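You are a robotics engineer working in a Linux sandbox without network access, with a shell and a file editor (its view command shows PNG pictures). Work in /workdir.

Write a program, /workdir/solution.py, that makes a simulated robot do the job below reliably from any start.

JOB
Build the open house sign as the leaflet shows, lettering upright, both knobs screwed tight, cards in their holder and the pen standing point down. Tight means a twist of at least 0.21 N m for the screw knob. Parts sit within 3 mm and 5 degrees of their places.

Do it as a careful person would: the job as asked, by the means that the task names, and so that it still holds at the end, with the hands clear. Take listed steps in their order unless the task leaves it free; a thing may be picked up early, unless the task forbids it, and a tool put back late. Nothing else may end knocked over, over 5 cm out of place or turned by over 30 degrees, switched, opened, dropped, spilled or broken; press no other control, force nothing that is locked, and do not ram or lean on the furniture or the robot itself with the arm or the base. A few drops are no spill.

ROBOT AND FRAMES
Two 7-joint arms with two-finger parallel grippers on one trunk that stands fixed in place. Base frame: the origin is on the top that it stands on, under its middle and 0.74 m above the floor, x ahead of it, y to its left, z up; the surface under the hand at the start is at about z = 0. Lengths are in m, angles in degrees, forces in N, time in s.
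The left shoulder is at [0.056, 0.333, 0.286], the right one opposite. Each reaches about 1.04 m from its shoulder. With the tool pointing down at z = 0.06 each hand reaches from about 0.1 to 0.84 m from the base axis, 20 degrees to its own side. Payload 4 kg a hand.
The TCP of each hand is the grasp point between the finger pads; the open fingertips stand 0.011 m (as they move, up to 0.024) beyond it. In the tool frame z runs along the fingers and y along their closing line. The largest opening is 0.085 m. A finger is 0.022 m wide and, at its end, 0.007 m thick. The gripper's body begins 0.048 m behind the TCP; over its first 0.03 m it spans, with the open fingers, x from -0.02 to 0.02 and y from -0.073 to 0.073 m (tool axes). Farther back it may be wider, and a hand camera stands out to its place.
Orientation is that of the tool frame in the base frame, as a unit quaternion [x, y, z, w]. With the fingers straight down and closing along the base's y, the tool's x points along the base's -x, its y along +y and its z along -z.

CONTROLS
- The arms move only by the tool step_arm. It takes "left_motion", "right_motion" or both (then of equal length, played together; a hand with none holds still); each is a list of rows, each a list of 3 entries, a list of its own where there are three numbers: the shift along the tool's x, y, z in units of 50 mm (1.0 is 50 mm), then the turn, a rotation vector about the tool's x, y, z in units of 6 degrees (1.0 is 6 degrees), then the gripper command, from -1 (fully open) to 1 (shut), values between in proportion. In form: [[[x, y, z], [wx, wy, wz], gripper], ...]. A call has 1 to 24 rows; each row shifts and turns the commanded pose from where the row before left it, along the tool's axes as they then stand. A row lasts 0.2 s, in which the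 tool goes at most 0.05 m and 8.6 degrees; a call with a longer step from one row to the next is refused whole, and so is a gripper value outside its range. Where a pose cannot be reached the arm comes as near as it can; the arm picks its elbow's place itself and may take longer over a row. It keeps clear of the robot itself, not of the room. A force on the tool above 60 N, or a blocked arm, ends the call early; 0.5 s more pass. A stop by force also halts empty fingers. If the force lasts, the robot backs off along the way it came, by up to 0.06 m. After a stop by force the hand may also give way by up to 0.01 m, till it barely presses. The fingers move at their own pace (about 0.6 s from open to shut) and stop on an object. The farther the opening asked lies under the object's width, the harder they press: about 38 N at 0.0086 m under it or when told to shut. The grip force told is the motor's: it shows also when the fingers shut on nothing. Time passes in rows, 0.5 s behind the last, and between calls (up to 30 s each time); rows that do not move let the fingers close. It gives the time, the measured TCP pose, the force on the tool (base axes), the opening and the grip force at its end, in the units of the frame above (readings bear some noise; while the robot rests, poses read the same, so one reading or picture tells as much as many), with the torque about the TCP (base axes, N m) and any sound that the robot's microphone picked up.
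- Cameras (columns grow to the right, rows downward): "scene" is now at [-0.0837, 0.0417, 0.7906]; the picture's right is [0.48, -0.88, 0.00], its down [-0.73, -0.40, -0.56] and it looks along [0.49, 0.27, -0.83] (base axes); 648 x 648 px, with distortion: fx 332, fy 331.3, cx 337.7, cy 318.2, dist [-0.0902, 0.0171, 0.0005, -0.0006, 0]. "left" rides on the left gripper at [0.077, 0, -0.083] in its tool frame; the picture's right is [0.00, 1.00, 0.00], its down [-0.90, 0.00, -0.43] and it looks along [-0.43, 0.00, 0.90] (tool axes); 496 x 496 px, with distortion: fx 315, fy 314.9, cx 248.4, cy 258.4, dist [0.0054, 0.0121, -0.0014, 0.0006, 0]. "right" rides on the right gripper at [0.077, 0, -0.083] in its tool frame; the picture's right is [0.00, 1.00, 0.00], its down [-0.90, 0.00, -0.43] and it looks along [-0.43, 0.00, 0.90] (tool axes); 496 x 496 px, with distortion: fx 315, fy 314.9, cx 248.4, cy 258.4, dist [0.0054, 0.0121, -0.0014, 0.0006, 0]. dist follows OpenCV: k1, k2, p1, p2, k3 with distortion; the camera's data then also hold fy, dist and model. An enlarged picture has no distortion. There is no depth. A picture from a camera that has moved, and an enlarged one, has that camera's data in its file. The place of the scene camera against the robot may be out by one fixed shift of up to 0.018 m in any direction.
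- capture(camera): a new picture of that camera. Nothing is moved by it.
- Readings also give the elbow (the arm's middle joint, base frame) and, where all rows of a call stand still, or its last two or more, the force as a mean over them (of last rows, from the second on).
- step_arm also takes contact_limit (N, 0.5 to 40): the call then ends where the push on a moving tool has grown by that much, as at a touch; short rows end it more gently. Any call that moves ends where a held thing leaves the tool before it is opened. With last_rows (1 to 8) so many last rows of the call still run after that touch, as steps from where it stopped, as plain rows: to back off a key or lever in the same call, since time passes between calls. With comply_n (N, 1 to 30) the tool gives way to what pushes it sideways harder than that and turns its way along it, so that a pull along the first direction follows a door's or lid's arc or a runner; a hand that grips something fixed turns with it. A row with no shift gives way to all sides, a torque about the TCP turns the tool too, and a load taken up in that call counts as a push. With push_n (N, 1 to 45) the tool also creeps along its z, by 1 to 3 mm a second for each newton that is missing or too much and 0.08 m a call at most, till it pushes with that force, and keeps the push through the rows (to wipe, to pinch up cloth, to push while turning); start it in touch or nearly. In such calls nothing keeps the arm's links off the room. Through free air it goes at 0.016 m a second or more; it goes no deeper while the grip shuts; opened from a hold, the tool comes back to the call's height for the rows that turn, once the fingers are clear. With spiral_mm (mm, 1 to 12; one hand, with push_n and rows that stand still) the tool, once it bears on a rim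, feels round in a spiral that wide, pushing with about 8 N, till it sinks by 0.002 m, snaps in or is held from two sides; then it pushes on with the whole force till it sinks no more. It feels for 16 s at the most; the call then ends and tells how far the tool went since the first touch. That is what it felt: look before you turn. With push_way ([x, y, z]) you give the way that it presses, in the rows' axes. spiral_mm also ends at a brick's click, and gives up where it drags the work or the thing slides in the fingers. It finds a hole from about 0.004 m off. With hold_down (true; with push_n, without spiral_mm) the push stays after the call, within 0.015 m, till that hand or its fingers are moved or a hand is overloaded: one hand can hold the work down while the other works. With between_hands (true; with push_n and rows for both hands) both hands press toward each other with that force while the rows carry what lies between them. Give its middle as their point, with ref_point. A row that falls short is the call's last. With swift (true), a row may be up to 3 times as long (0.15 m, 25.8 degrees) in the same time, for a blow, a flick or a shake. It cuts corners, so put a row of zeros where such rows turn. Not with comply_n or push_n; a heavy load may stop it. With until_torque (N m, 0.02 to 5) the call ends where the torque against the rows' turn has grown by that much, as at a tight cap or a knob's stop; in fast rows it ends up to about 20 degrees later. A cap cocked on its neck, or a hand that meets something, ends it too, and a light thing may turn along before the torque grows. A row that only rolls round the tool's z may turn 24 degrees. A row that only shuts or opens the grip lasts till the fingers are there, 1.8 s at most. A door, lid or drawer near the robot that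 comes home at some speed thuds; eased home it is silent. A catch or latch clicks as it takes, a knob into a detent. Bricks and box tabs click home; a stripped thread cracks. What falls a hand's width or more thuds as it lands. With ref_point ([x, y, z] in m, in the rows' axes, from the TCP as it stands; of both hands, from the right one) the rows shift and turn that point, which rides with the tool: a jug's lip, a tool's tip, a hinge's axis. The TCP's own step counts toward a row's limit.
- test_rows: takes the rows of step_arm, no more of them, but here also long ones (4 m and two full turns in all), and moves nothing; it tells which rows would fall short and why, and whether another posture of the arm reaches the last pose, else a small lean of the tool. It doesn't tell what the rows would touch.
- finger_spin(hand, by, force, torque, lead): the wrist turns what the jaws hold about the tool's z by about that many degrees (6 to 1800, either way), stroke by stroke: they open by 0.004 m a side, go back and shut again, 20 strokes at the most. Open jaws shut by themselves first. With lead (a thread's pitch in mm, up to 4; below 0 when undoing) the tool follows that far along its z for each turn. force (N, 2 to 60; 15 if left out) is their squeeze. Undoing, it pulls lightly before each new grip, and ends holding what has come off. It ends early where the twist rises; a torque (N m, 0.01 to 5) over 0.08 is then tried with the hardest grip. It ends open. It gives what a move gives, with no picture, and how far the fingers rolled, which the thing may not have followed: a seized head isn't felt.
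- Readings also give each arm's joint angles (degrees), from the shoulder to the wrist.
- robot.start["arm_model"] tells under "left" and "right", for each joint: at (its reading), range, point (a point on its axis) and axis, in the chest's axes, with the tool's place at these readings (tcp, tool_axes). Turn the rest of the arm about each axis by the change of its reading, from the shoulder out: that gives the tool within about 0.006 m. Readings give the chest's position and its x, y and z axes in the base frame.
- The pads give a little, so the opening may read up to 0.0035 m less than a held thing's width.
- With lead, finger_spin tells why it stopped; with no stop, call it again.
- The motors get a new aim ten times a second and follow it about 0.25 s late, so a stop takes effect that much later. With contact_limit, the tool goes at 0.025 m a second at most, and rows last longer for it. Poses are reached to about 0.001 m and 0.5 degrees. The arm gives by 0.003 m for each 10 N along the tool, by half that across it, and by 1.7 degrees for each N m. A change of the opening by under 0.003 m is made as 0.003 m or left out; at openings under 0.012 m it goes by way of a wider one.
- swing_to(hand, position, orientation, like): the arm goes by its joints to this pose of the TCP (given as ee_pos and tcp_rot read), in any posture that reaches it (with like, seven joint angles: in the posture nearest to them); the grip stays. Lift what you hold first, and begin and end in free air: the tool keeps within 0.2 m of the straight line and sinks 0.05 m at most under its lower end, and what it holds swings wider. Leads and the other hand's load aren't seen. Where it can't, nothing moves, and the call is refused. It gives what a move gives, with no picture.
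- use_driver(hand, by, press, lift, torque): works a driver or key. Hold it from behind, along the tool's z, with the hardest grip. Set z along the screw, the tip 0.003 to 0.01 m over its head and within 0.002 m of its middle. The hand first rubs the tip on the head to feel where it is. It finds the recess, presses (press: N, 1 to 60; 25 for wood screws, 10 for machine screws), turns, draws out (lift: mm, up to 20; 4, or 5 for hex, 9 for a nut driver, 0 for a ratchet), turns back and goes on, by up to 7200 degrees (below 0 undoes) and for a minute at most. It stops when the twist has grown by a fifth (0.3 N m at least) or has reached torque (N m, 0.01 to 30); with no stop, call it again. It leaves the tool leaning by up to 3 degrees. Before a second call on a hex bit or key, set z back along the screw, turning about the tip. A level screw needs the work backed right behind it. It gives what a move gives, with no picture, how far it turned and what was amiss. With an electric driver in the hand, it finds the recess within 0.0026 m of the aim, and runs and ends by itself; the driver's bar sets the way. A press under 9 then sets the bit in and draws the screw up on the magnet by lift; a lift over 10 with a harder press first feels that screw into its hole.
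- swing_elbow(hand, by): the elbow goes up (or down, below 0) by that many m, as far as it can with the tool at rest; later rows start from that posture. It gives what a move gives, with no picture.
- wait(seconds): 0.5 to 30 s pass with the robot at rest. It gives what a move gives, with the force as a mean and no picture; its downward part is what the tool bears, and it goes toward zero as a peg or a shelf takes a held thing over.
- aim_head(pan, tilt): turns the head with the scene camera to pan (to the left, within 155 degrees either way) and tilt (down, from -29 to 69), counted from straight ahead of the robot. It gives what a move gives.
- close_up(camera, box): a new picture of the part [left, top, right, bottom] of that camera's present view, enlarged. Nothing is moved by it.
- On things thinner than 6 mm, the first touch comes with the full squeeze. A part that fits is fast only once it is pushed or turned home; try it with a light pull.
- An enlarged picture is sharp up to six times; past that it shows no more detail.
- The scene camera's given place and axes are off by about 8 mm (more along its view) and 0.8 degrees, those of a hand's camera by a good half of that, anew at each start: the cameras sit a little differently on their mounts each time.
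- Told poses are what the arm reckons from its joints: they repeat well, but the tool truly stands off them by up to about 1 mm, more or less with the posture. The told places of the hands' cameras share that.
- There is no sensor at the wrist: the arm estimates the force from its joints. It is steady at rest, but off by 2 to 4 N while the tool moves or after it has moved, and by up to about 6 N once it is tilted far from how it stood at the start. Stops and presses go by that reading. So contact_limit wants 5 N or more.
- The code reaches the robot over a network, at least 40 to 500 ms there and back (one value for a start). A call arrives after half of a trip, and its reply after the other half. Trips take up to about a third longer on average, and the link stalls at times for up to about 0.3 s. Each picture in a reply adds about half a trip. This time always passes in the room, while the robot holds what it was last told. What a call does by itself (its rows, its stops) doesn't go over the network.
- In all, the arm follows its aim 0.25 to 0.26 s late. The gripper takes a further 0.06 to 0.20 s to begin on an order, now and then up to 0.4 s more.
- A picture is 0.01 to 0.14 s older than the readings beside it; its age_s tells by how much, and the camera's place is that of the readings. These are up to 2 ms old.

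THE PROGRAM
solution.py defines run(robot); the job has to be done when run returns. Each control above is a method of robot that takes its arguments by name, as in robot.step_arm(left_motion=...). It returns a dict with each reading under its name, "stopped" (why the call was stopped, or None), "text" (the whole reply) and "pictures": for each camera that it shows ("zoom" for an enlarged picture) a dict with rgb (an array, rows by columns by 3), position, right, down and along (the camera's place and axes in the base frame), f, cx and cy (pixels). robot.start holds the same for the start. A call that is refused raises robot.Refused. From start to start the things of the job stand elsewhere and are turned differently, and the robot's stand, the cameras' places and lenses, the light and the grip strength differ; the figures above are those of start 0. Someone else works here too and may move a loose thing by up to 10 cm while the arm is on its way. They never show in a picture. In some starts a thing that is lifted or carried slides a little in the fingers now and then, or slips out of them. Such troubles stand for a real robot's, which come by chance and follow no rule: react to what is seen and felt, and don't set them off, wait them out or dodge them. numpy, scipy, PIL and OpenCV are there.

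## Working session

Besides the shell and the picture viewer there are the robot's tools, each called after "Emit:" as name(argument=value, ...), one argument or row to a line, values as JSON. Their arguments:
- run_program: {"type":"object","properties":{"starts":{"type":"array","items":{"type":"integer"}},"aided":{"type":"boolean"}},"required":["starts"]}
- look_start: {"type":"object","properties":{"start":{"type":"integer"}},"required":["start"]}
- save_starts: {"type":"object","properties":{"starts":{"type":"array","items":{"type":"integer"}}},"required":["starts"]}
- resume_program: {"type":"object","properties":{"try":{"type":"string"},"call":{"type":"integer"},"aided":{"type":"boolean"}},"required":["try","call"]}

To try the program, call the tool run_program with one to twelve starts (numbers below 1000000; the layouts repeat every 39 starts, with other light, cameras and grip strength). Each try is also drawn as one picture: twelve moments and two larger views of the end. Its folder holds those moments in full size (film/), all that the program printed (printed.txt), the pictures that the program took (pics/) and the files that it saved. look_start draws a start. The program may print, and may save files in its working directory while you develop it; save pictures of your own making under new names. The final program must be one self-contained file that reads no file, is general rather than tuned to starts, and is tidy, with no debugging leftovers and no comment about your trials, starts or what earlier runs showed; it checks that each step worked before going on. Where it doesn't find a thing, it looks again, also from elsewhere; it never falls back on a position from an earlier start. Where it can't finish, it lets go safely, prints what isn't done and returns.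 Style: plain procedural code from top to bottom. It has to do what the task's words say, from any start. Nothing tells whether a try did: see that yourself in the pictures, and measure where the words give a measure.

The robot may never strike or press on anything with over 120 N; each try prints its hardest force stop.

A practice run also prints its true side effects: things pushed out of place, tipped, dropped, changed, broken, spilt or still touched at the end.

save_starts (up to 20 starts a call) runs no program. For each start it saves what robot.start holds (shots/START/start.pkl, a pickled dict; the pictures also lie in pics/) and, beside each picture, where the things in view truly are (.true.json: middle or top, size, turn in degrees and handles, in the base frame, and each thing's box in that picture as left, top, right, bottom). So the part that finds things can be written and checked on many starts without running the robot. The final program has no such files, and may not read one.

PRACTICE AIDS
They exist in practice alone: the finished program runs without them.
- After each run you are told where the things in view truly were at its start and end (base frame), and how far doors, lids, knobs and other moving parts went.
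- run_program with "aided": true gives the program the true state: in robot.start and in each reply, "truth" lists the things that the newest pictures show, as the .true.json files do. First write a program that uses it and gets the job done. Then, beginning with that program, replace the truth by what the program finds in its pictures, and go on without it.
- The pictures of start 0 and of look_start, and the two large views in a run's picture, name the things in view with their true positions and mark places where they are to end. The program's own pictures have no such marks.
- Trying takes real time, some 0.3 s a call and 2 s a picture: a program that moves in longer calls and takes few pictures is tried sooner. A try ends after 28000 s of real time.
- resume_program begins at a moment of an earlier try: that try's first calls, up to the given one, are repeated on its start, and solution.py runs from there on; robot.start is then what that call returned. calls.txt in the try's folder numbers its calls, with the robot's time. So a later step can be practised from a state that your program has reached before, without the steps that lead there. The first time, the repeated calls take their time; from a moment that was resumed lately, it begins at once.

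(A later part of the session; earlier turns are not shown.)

View /workdir/a.png

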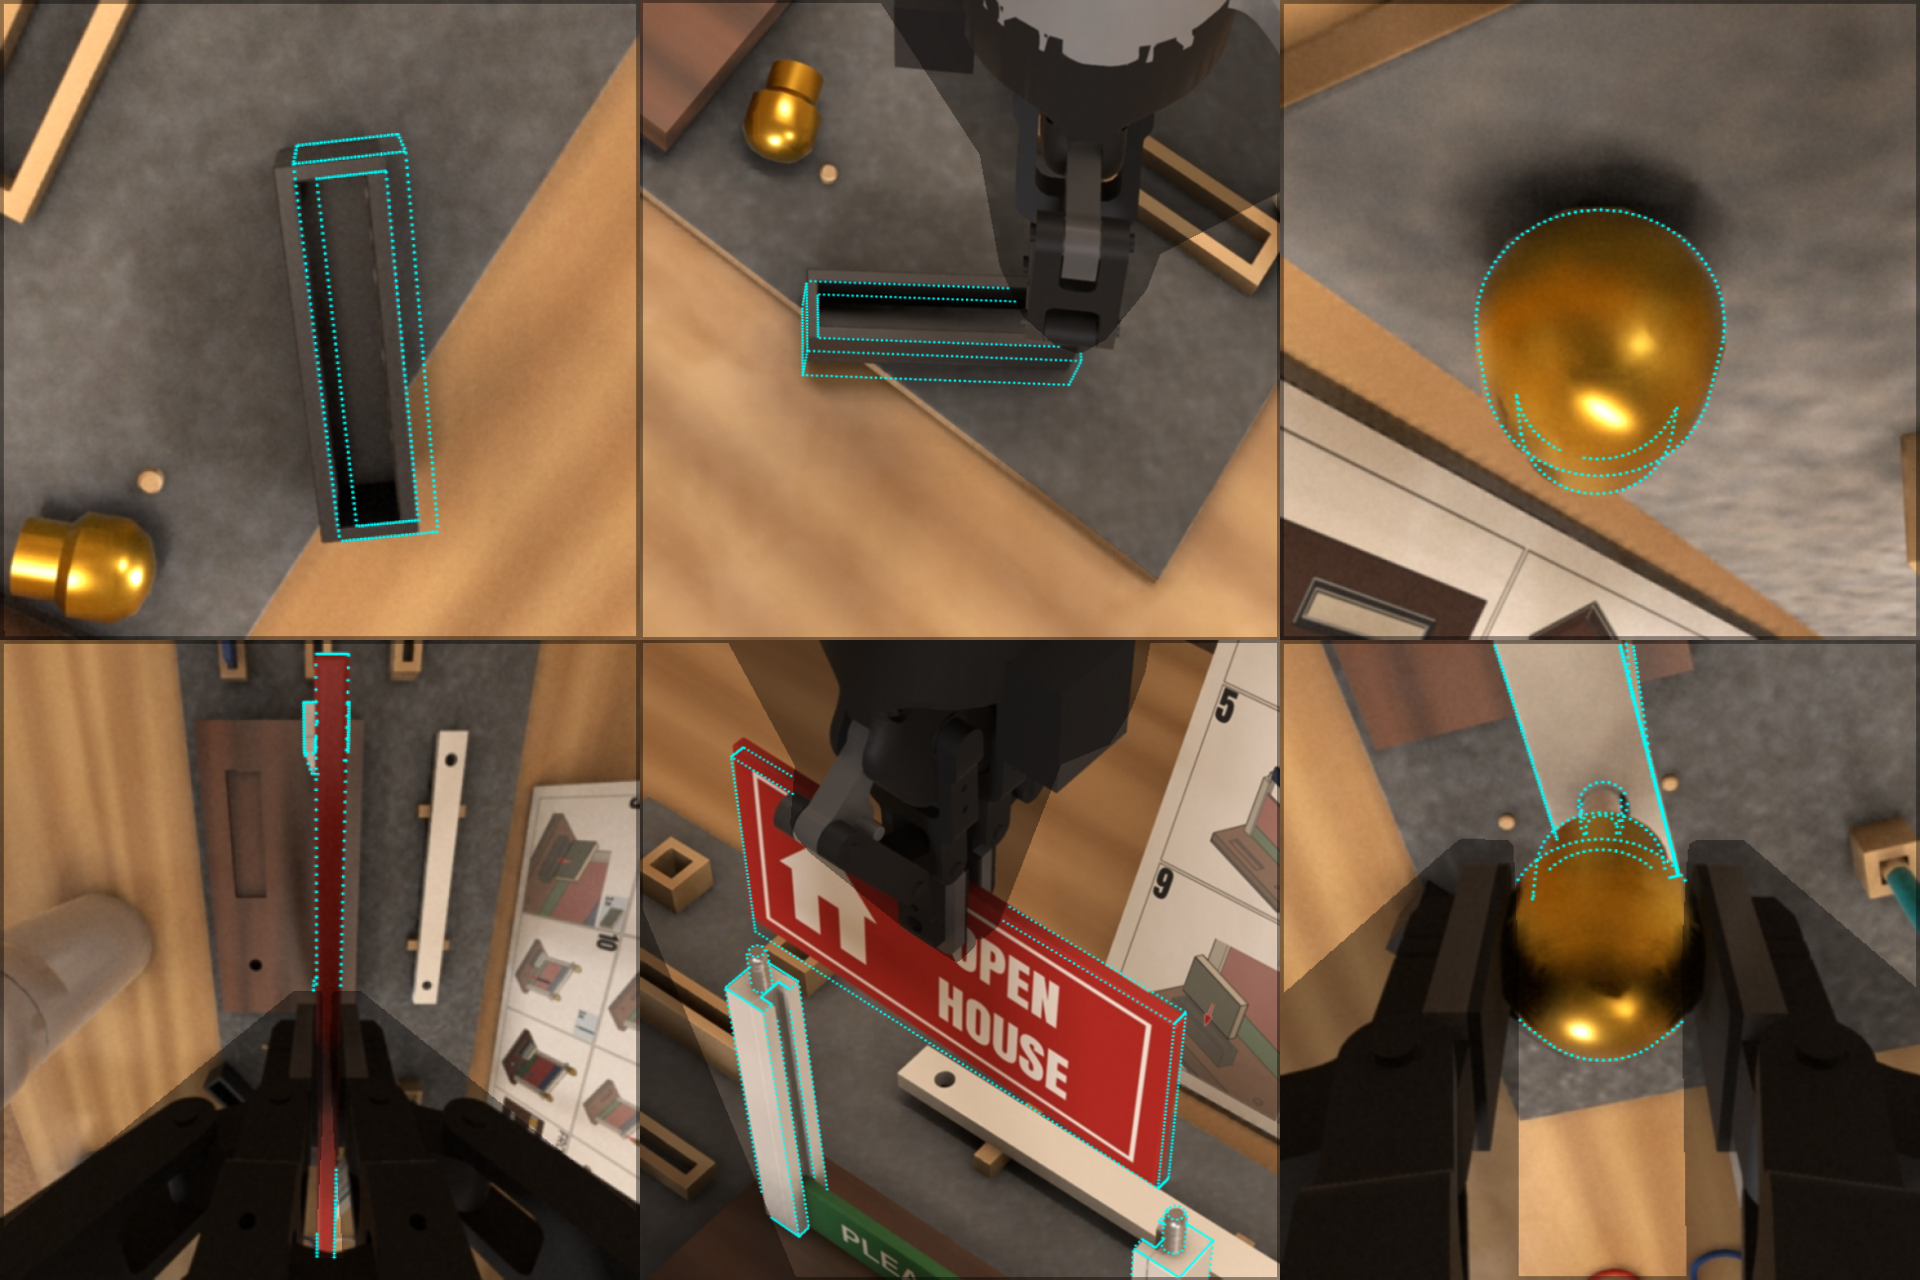

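```bash
cd /workdir && wc -l src/*.py dev.py
```

```text
  142 src/a_geom.py
  118 src/b_fit.py
  104 src/c_arm.py
  197 src/d_parts.py
  169 src/e_move.py
  133 src/f_see.py
  329 src/g_find.py
  145 src/h_plan.py
  549 src/i_job.py
   97 dev.py
 1983 total
```

```bash
cd /workdir && cat src/a_geom.py src/b_fit.py src/d_parts.py
```

```text
import cv2
import numpy as np
from scipy.spatial.transform import Rotation

# ---------------------------------------------------------------- frames

X, Y, Z = np.eye(3)


def frame(p=(0, 0, 0), R=None):
    T = np.eye(4)
    T[:3, 3] = p
    if R is not None:
        T[:3, :3] = R
    return T


def turn(axis, degrees):
    return frame(R=cv2.Rodrigues(np.radians(degrees) * np.asarray(axis, float))[0])


def nudge(x):
    """Frame from a shift (m) and a rotation vector (degrees)."""
    return frame(x[:3], cv2.Rodrigues(np.radians(np.asarray(x[3:6], float)))[0])


def offset(T):
    """Shift (m) and rotation vector (degrees) of a frame."""
    return np.r_[T[:3, 3], np.degrees(Rotation.from_matrix(T[:3, :3]).as_rotvec())]


def inv(T):
    return frame(-T[:3, :3].T @ T[:3, 3], T[:3, :3].T)


def apply(T, points):
    return np.asarray(points, float) @ T[:3, :3].T + T[:3, 3]


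def norm(v):
    return np.linalg.norm(v, axis=-1)


def unit(v):
    v = np.asarray(v, float)
    return v / np.maximum(norm(v), 1e-12)[..., None]


def angle(a, b):
    return np.degrees(np.arccos(np.clip(unit(a) @ unit(b), -1, 1)))


def heading(v):
    return np.degrees(np.arctan2(v[1], v[0]))


def wrap(degrees):
    return (degrees + 180) % 360 - 180


def shifted(T, d):
    return frame(d) @ T


def about(point, T):
    """The turn T taken about a point."""
    return frame(point) @ T @ frame(-np.asarray(point))


# ---------------------------------------------------------------- edge models
# An edge is a row: two ends, the normals of its two faces, 1 if it shows only as an outline, and 1 if its faces
# have the thing's colour.

def box_edges(lo, hi):
    rows = []
    for k in range(3):
        i, j = (k + 1) % 3, (k + 2) % 3
        for si in (-1, 1):
            for sj in (-1, 1):
                a = np.array(lo, float)
                a[i], a[j] = (hi if si > 0 else lo)[i], (hi if sj > 0 else lo)[j]
                b = a.copy()
                b[k] = hi[k]
                rows.append(np.r_[a, b, si * np.eye(3)[i], sj * np.eye(3)[j], 0, 1])
    return np.array(rows)


def rim_edges(corners, z, up=Z):
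    pts = np.c_[np.array(corners, float), np.full(len(corners), z)]
    return np.array([np.r_[a, b, up, up, 0, 0] for a, b in zip(pts, np.roll(pts, -1, 0))])


def rectangle(x, y, half_x, half_y):
    return [(x - half_x, y - half_y), (x + half_x, y - half_y), (x + half_x, y + half_y), (x - half_x, y + half_y)]


def circle(x, y, radius, sides=24):
    a = np.arange(sides) * 2 * np.pi / sides
    return np.c_[x + radius * np.cos(a), y + radius * np.sin(a)]


def lathe_edges(profile, creases=(), sides=36):
    """Edges of a body turned about z from (radius, z) points that go from foot to top."""
    a = np.arange(sides + 1) * 2 * np.pi / sides
    ring = np.c_[np.cos(a), np.sin(a), 0 * a]
    between = unit(ring[1:] + ring[:-1])
    points = [r * ring + z * Z for r, z in profile]
    faces = [unit((z1 - z0) * between + (r0 - r1) * Z) for (r0, z0), (r1, z1) in zip(profile, profile[1:])]
    faces = [np.tile(-Z, (sides, 1))] + faces + [np.tile(Z, (sides, 1))]
    rows = []
    for k, p in enumerate(points):
        rows.append(np.c_[p[:-1], p[1:], faces[k], faces[k + 1], np.tile([k not in creases, 1], (sides, 1))])
        if k:
            rows.append(np.c_[points[k - 1][:-1], p[:-1], faces[k], np.roll(faces[k], 1, 0), np.ones((sides, 2))])
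    return np.vstack(rows)


def unpainted(edges):
    return np.c_[edges[:, :13], np.zeros(len(edges))]


def solid(lo, hi, T=None):
    """A box as its middle's frame and its half sizes."""
    lo, hi = np.array(lo, float), np.array(hi, float)
    middle = frame((lo + hi) / 2)
    return (middle if T is None else T @ middle), (hi - lo) / 2


def placed(T, solids):
    return [(T @ S, half) for S, half in solids]


def hidden(eye, points, solids, margin=0.0):
    """Which points lie behind one of the solids, seen from the eye."""
    out = np.zeros(len(points), bool)
    for S, half in solids:
        o = (eye - S[:3, 3]) @ S[:3, :3]
        d = (points - eye) @ S[:3, :3] + 1e-12
        t0, t1 = (-half - margin - o) / d, (half + margin - o) / d
        near, far = np.minimum(t0, t1).max(1), np.maximum(t0, t1).min(1)
        out |= (near < far) & (near < 1) & (near > 0)
    return out

# ---------------------------------------------------------------- fitting models to pictures

CROWD = 60  # more points than this on a model in one picture add little: their errors are alike


def project(view, points):
    """Pixels of points given in the camera's frame."""
    return points[..., :2] / np.maximum(points[..., 2:], 1e-3) * view['f'] + view['centre']


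def pick(image, uv):
    """The nearest pixels; the rim's for points outside the picture."""
    at = np.clip(uv + 0.5, 0, np.array(image.shape[1::-1]) - 1).astype(np.int32)
    return image[at[..., 1], at[..., 0]]


def edge_points(view, model, M, screens=(), step=5.0):
    """Points on the edges that show, closer on short ones; M leads into the camera's frame.

    Also gives each point's edge, with 1 in the place for outlines wherever it is one in this view."""
    E = model['edges'].copy()
    eye = np.linalg.inv(M)[:3, 3]
    sight = unit(eye - (E[:, :3] + E[:, 3:6]) / 2)
    first, second = (sight * E[:, 6:9]).sum(1) > 0, (sight * E[:, 9:12]).sum(1) > 0
    shown = np.where(E[:, 12] > 0, first != second, first | second)
    E[:, 12] = first != second
    E = E[shown & (apply(M, E[:, :3])[:, 2] > 0.02) & (apply(M, E[:, 3:6])[:, 2] > 0.02)]
    length = np.minimum(norm(project(view, apply(M, E[:, :3])) - project(view, apply(M, E[:, 3:6]))), 4000)
    size, square = norm(E[:, :3] - E[:, 3:6]), np.abs(E[:, 6:12]).sum(1) == 2
    length *= np.where(square & (size > 0.005), np.sqrt(size.max(initial=0) / size) ** 0.8, 1)
    ends = np.cumsum(length)
    marks = np.arange(step / 2, ends[-1] if len(ends) else 0, step)
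    which = np.searchsorted(ends, marks)
    E = E[which]
    points = E[:, 3:6] - ((ends[which] - marks) / length[which])[:, None] * (E[:, 3:6] - E[:, :3])
    seen = pick(view['open'], project(view, apply(M, points))) > 0
    points, E = points[seen], E[seen]
    seen = ~hidden(eye, points, model['cores'], -0.0004) & ~hidden(np.zeros(3), apply(M, points), screens, -0.0004)
    return points[seen], E[seen]


def edge_normals(view, M, points, edges):
    """The points' pixels, and the directions across their edges there, which lead out of the thing."""
    uv = project(view, apply(M, points))
    along, out = (project(view, apply(M, points + 1e-4 * unit(way))) - uv
                  for way in (edges[:, 3:6] - edges[:, :3], edges[:, 6:9] + edges[:, 9:12]))
    normal = unit(along)[:, ::-1] * [1, -1]
    return uv, np.where((normal * out).sum(1, keepdims=True) < 0, -normal, normal)


def sample(image, uv):
    uv = uv.astype(np.float32)
    return cv2.remap(image, uv[..., 0], uv[..., 1], cv2.INTER_LINEAR, borderMode=cv2.BORDER_REPLICATE)


def nearest_edges(view, colour, edges, uv, normal, reach, scale):
    """For each point the likeliest edge across it: how far off in pixels, and how clear (0 to 1).

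    An edge is likelier with the thing's colour on its inner side and, if it is an outline, not on its outer one."""
    span = int(np.ceil(reach)) + 2
    steps = np.arange(-span, span + 1)
    line = uv[:, None] + steps[None, :, None] * normal[:, None]
    side = (normal[:, ::-1] * [1, -1])[:, None]
    profile = sum(sample(view['image'], line + k * side) for k in (-2, -1, 0, 1, 2)) / 5
    slope = norm(profile[:, 2:] - profile[:, :-2])
    mid, before, after = slope[:, 1:-1], slope[:, :-2], slope[:, 2:]
    clear = mid ** 2 / (mid ** 2 + view['faint'] ** 2) * ((mid >= before) & (mid > after))
    paint = likeness(view, colour)
    inner = np.maximum(*(sample(paint, line[:, 2:-2] - k * normal[:, None]) for k in (1.5, 3)))
    outer = np.maximum(*(sample(paint, line[:, 2:-2] + k * normal[:, None]) for k in (3, 3 + 0.002 * scale)))
    suits = np.where(edges[:, 12:13] > 0, inner * (1 - 0.65 * outer), np.minimum(inner, outer))
    suits = np.where(edges[:, 13:] > 0, suits + 0.05, 1)
    best = np.argmax(clear * suits * mid ** 0.3 * np.exp(-0.5 * (steps[2:-2] / (0.6 * reach)) ** 2), 1)
    m, b, a, clear, suits = (each[np.arange(len(uv)), best] for each in (mid, before, after, clear, suits))
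    fine = np.clip(0.5 * (a - b) / np.maximum(2 * m - a - b, 1e-9), -0.5, 0.5)
    return steps[2:-2][best] + fine, clear * np.minimum(suits / 0.35, 1)


def fit(jobs, sigma, reach, step=5.0):
    """Finds the numbers x (0 give or take sigma) that lay models on their edges in pictures.

    A job is (view, model, function from x to the model's frame in the camera's, screens in the camera's frame).
    reach is how far off (m) the edges may be at first. Gives x and, for each job, how many edge points it has and found."""
    sigma = np.array(sigma, float)
    x = np.zeros(len(sigma))
    free = np.flatnonzero(sigma)
    tally = np.zeros((len(jobs), 2))
    for narrowing in (1, 0.6, 0.35, 0.2, 0.1, 0.05, 0):
        marks = []
        for k, (view, model, place, screens) in enumerate(jobs):
            M = place(x)
            points, edges = edge_points(view, model, M, screens, step)
            tally[k] = 0
            if len(points) < 4:
                continue
            uv, normal = edge_normals(view, M, points, edges)
            scale = view['f'] / np.median(apply(M, points)[:, 2])
            pixels = np.clip(reach * narrowing * scale, 2.5, 60)
            off, clear = nearest_edges(view, model['colour'], edges, uv, normal, pixels, scale)
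            tally[k] = len(off), np.sum(clear * np.exp(-0.5 * (off / max(1.2, 0.0003 * scale)) ** 2))
            marks.append((view, place, points, uv + off[:, None] * normal, normal, clear / (1 + len(off) / CROWD), pixels))
        for _ in range(3):
            H, g = np.eye(len(free)), -x[free] / sigma[free]
            for view, place, points, goal, normal, clear, pixels in marks:
                M = place(x)
                now = project(view, apply(M, points))
                miss = ((goal - now) * normal).sum(1)
                J = np.zeros((len(points), len(free)))
                for i, k in enumerate(free):
                    moved = place(x + 1e-3 * sigma * (np.arange(len(x)) == k))
                    if not np.array_equal(moved, M):
                        J[:, i] = ((project(view, apply(moved, points)) - now) * normal).sum(1) * 1e3
                weight = clear / (1 + (miss / (0.3 * pixels)) ** 2) ** 2 / (0.6 * pixels) ** 2
                H += J.T @ (weight[:, None] * J)
                g += J.T @ (weight * miss)
            x[free] += np.linalg.solve(H, g) * sigma[free]
    return x, tally

# ---------------------------------------------------------------- the parts of the kit
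# Each part's frame has z up and y along the sign, as the part stands in the finished sign.

MAT_TOP, ROOM_ROUND_MAT = 0.008, 0.225
POST_X, POST_Y, POST_HEIGHT, STUD_TOP = 0.035, 0.098, 0.148, 0.167
RECESS, PEN_HOLE = (-0.03, 0.04, -0.007), (-0.03, -0.075, -0.018)
KNOB_SHAPE = [(0.0109, 0), (0.0109, 0.0124), (0.0147, 0.016), (0.0147, 0.028), (0.0102, 0.0344), (0.005, 0.0369)]
PEN_SHAPE = [(0.0035, 0), (0.0055, 0.003), (0.0055, 0.028), (0.0055, 0.12), (0.004, 0.128)]
UPRIGHT, ON_FACE, ON_END = [np.eye(4)], [turn(Y, 90)], [turn(X, 90)]
HALF_TURNS = [np.eye(4), turn(Z, 180)]
ALL_ROUND = [turn(Z, a) for a in range(0, 360, 15)]
SKEWS = [0, 7, -7, 15, -15, 24, -24, 34, -34, 45, -45]
BLOCK_SKEWS = [(a, 0, 0.0007 * abs(a)) for a in SKEWS]


def grid(*axes):
    return np.stack(np.meshgrid(*axes, indexing='ij'), -1).reshape(-1, len(axes))


def steps(first, last, step):
    return np.linspace(first, last, int(np.ceil((last - first) / step - 1e-6)) + 1)


def skeleton(solids, spacing):
    """Points along the edges of solids."""
    points = []
    for S, half in solids:
        inner = grid(*(steps(-h, h, spacing) for h in half))
        points.append(apply(S, inner[(np.abs(inner) > half - 1e-9).sum(1) >= 2]))
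    return np.vstack(points)


def face_points(S, half):
    """Points well within the faces of a solid."""
    shares = grid(*[[-1, -0.7, -0.25, 0.25, 0.7, 1]] * 3)
    return apply(S, shares[(np.abs(shares) == 1).sum(1) == 1] * half)


def ways_to_grip(lo, hi, axis, points, leans, enough, seats=((0, 0, 0),)):
    """Tool poses that close across one axis of the box lo..hi, with one of its points at one of the tool's seats.

    Gives the poses, their widths, and their pad areas on the box as a share of what is enough."""
    lo, hi, across = np.array(lo), np.array(hi), np.eye(3)[axis]
    way = -Z if axis < 2 else X
    square = frame(R=np.c_[np.cross(across, way), across, way])
    attitudes = [turn(across, a) @ square @ flip @ inv(frame(seat)) for a in leans for flip in HALF_TURNS for seat in seats]
    poses = np.array([shifted(T, p + across * ((lo + hi) / 2 - p)) for p in points for T in attitudes])
    width = hi[axis] - lo[axis]
    pad = grid(steps(-0.01, 0.01, 0.002), [0], fingertip(width) - steps(0.001, 0.037, 0.002))
    spots = pad @ poses[:, :3, :3].transpose(0, 2, 1) + poses[:, None, :3, 3]
    hold = ((spots > lo) & (spots < hi)).all(2).sum(1) * 4e-6 / enough
    return poses[hold > 0.6], np.full((hold > 0.6).sum(), width), hold[hold > 0.6]


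def make_kind(colour, hull, edges=None, cores=None, outline=None, grips=(), **more):
    """All that is known of a kind of part.

    hull: boxes that hold it, the main one first; cores: boxes within it; outline: the box that it looks like;
    twins: turns that leave it the same; lookalikes: turns that leave its outline nearly the same;
    lies: how it may be found; rests: how it may be put down; rack: the boxes of the rack that it comes in;
    marks: spots of another colour; lumps: its convex pieces; bias: how much upright poses are favoured;
    mouth: the edges by which other parts are lined up with it;
    skews: how far it may be turned and tipped by the closing fingers, and how much wider they open for that."""
    hull = [solid(*box) for box in hull]
    kind = dict(colour=colour, hull=hull, middle=hull[0][0][:3, 3], skin=skeleton(hull, 0.016),
                cores=hull if cores is None else [solid(*box) for box in cores],
                outline=solid(*outline) if outline else hull[0],
                edges=np.vstack(edges or [box_edges(S[:3, 3] - half, S[:3, 3] + half) for S, half in hull]),
                twins=UPRIGHT, lookalikes=UPRIGHT, lies=UPRIGHT, rests=[], rack=[], marks=[], lumps=[],
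                bias=0.0, skews=[(0, 0, 0)])
    kind.update({'mouth': kind['edges'], **more})
    kind['paint'] = [(colour, face_points(*kind['outline']))] + kind['marks']
    if grips:
        poses, widths, holds = (np.concatenate(each) for each in zip(*(ways_to_grip(*grip) for grip in grips)))
        fits = clearance(poses, balls_at(widths + 0.007), hull, -1) > 0.002
        poses, widths, holds = poses[fits], widths[fits], holds[fits]
        sights = (kind['skin'] - (poses @ MOUNT)[:, None, :3, 3]) @ (poses @ MOUNT)[:, :3, :3]
        unseen = (sights[..., 1] < -0.77 * sights[..., 2]).any(1)
        aside = norm((poses[:, :3, 3] + 0.006 * poses[:, :3, 2] - kind['middle'])[:, :2])
        kind.update(grasps=poses, widths=widths,
                    costs=12 * np.maximum(1 - holds, 0) ** 2 + 1.5 * unseen + (aside / 0.035) ** 2)
    return kind


def base_kind():
    body = [-0.065, -0.125, -0.026], [0.065, 0.125, 0]
    holes = [rectangle(POST_X, y, 0.0073, 0.0073) for y in (-POST_Y, POST_Y)]
    holes += [circle(*PEN_HOLE[:2], 0.006), rectangle(*RECESS[:2], 0.014, 0.051)]
    return make_kind('walnut', [body], [box_edges(*body)] + [rim_edges(hole, 0) for hole in holes],
                     lookalikes=HALF_TURNS)


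def leaflet_kind():
    kind = make_kind('white', [([-0.001, -0.21, 0], [0.001, 0.21, 0.31])], lies=[turn(Y, 31)])
    prop = solid([-0.001, -0.21, -0.27], [0.001, 0.21, 0], frame([0, 0, 0.31]) @ turn(Y, -38))
    kind['hull'] = kind['hull'] + [prop]
    kind['skin'] = skeleton(kind['hull'], 0.05)
    return kind


def post_kind():
    body = [-0.01, -0.01, 0], [0.01, 0.01, POST_HEIGHT]
    tenon = [-0.007, -0.007, -0.018], [0.007, 0.007, 0]
    stud = [-0.004, -0.004, POST_HEIGHT], [0.004, 0.004, STUD_TOP]
    box = box_edges(*body)
    notched = (box[:, [1, 2, 4, 5]] == [0.01, POST_HEIGHT] * 2).all(1)
    notch = [(-0.01, 0.01), (-0.005, 0.01), (-0.005, 0.004), (0.005, 0.004), (0.005, 0.01), (0.01, 0.01)]
    edges = np.vstack([
        box[~notched], rim_edges(notch, POST_HEIGHT)[:-1], box_edges([-0.007, -0.007, -0.016], tenon[1]),
        unpainted(lathe_edges([(0.004, POST_HEIGHT), (0.004, STUD_TOP - 0.002), (0.003, STUD_TOP)], [2], 16)),
        [np.r_[x, 0.01, 0, x, 0.01, POST_HEIGHT - 0.01, Y, Y, 0, 0] for x in (-0.0036, 0.0036)]])
    points = grid([0], [0], [0.13, 0.115, 0.1, 0.085])
    return make_kind('white', [body, tenon, stud], [edges],
                     [body, ([-0.0028, -0.0028, POST_HEIGHT], [0.0028, 0.0028, STUD_TOP - 0.0005])],
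                     grips=[(*body, axis, points, range(-90, 91, 15), 5e-4) for axis in (0, 1)],
                     lookalikes=ALL_ROUND[::2], lies=[frame(0.002 * Z)] + ON_FACE, rests=ON_FACE + ON_END,
                     mouth=edges[edges[:, [2, 5]].min(1) >= POST_HEIGHT],
                     rack=[solid([-0.014, -0.014, -0.018], [0.014, 0.014, 0])])


def panel_kind(colour, height, sunk):
    body = [-0.003, -0.093, 0], [0.003, 0.093, height]
    points = grid([0], steps(-0.024, 0.024, 0.006), height + steps(-0.006, 0.015, 0.003))
    return make_kind(colour, [body], grips=[(*body, 0, points, range(-24, 25, 3), 4e-4)],
                     lies=UPRIGHT + ON_FACE, rack=[solid([-0.011, -0.1, 0], [0.011, 0.1, sunk])])


def rail_kind():
    body = [-0.011, -0.118, 0], [0.011, 0.118, 0.01]
    holes = [rim_edges(circle(0, y, 0.0049), 0.01) for y in (-POST_Y, POST_Y)]
    points = grid([0], steps(-0.024, 0.024, 0.006), steps(0.006, 0.021, 0.003))
    return make_kind('white', [body], [box_edges(*body)] + holes,
                     grips=[(*body, 0, points, range(-24, 1, 6), 2.2e-4)], twins=HALF_TURNS,
                     lies=[frame(0.012 * Z)] + UPRIGHT, rests=UPRIGHT,
                     rack=[solid([-0.021, y - 0.006, -0.012], [0.021, y + 0.006, 0]) for y in (-0.059, 0.059)])


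def knob_kind():
    band = [-0.015, -0.0025, 0.0155], [0.015, 0.0025, 0.0285]
    seats = grid([-0.005, 0, 0.005], [0], [0.005, 0.009, 0.013, 0.017])
    rings = [np.c_[circle(0, 0, r, 12), np.full(12, z)] for r, z in KNOB_SHAPE]
    return make_kind('brass', [([-0.015, -0.015, 0], [0.015, 0.015, 0.0373])], [lathe_edges(KNOB_SHAPE, [0])],
                     [([-0.0075, -0.0075, 0], [0.0075, 0.0075, 0.034]), ([-0.01, -0.01, 0.016], [0.01, 0.01, 0.028])],
                     ([-0.0105, -0.0105, 0.005], [0.0105, 0.0105, 0.033]),
                     [(*band, 0, [0.022 * Z], steps(-180, 0, 7.5), 5.5e-5, seats),
                      ([-0.004, -0.004, 0], [0.004, 0.004, 0.037], 2, [0 * Z], [0], 9e-5, seats)],
                     twins=ALL_ROUND, rests=UPRIGHT + ON_END, lumps=[np.vstack(rings[:2]), np.vstack(rings[1:])],
                     skews=[(a, tip, 0.0001 * np.hypot(a, tip)) for tip in (0, 20, -20) for a in SKEWS])


def block_grips(body):
    """Grips by the faces from above, and by the upper and lower edge for a block that lies on a face."""
    height, along = body[1][2], steps(-0.048, 0.048, 0.008)
    off_face = np.outer([-1, 1], body[1][0] + np.array([0.004, 0.009, 0.011, 0.013])).ravel()
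    return [(*body, 0, grid([0], along, steps(height - 0.021, height + 0.009, 0.005)), steps(-75, 0, 7.5), 3.5e-4),
            (*body, 2, grid(off_face, along, [0]), [-45, -30, 0, 30, 45, 135, 150, 180, 210, 225], 1.7e-4)]


def holder_kind():
    body = [-0.013, -0.05, 0], [0.013, 0.05, 0.028]
    return make_kind('black', [body], [box_edges(*body), rim_edges(rectangle(0, 0, 0.0081, 0.046), 0.028)],
                     grips=block_grips(body), bias=0.1, skews=BLOCK_SKEWS, twins=HALF_TURNS,
                     lies=UPRIGHT + ON_END, rests=UPRIGHT + ON_END,
                     lookalikes=[turn(Y, a) for a in (0, -12, 12, -25, 25, 90, 180, 270)])


def cards_kind():
    body = [-0.007, -0.0445, 0], [0.007, 0.0445, 0.051]
    stripe = [np.r_[side * 0.007, -0.0445, 0.047, side * 0.007, 0.0445, 0.047, side * X, side * X, 0, 0]
              for side in (-1, 1)]
    return make_kind('white', [body], [box_edges(*body), stripe], grips=block_grips(body), twins=HALF_TURNS,
                     skews=BLOCK_SKEWS, lies=UPRIGHT + ON_FACE + ON_END, rests=UPRIGHT + ON_FACE + ON_END,
                     lookalikes=[np.eye(4), turn(Y, 10), turn(Y, -10), turn(X, 180)],
                     marks=[('teal', grid([-0.007, 0.007], steps(-0.04, 0.04, 0.01), [0.049]))])


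def pen_kind():
    barrel = [-0.0055, -0.002, 0.03], [0.0055, 0.002, 0.118]
    return make_kind('teal', [([-0.0055, -0.0055, 0], [0.0055, 0.0055, 0.128])],
                     [unpainted(lathe_edges(PEN_SHAPE[:3], [], 24)), lathe_edges(PEN_SHAPE[2:], [2], 24)],
                     [([-0.0038, -0.0038, 0.003], [0.0038, 0.0038, 0.12])],
                     ([-0.004, -0.004, 0.028], [0.004, 0.004, 0.126]),
                     [(*barrel, 0, grid([0], [0], [0.095, 0.11]), steps(-90, 0, 7.5), 9e-5,
                       grid([0], [0], [0.006, 0.014]))],
                     twins=ALL_ROUND, lies=UPRIGHT + ON_END, rests=ON_END, lookalikes=[np.eye(4), turn(X, 180)],
                     rack=[solid([-0.012, -0.012, 0], [0.012, 0.012, 0.022])])


def make_kit():
    """The things of the job, in the order in which they are looked for."""
    post, knob = post_kind(), knob_kind()
    return {'mat': make_kind('grey', [([-0.14, -0.36, 0], [0.14, 0.36, MAT_TOP])]), 'base': base_kind(),
            'leaflet': leaflet_kind(), 'rail': rail_kind(), 'first post': post, 'second post': post,
            'red panel': panel_kind('red', 0.086, 0.03), 'green strip': panel_kind('green', 0.03, 0.013),
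            'blue strip': panel_kind('blue', 0.03, 0.013), 'pen': pen_kind(), 'first knob': knob,
            'second knob': knob, 'holder': holder_kind(), 'cards': cards_kind()}
```

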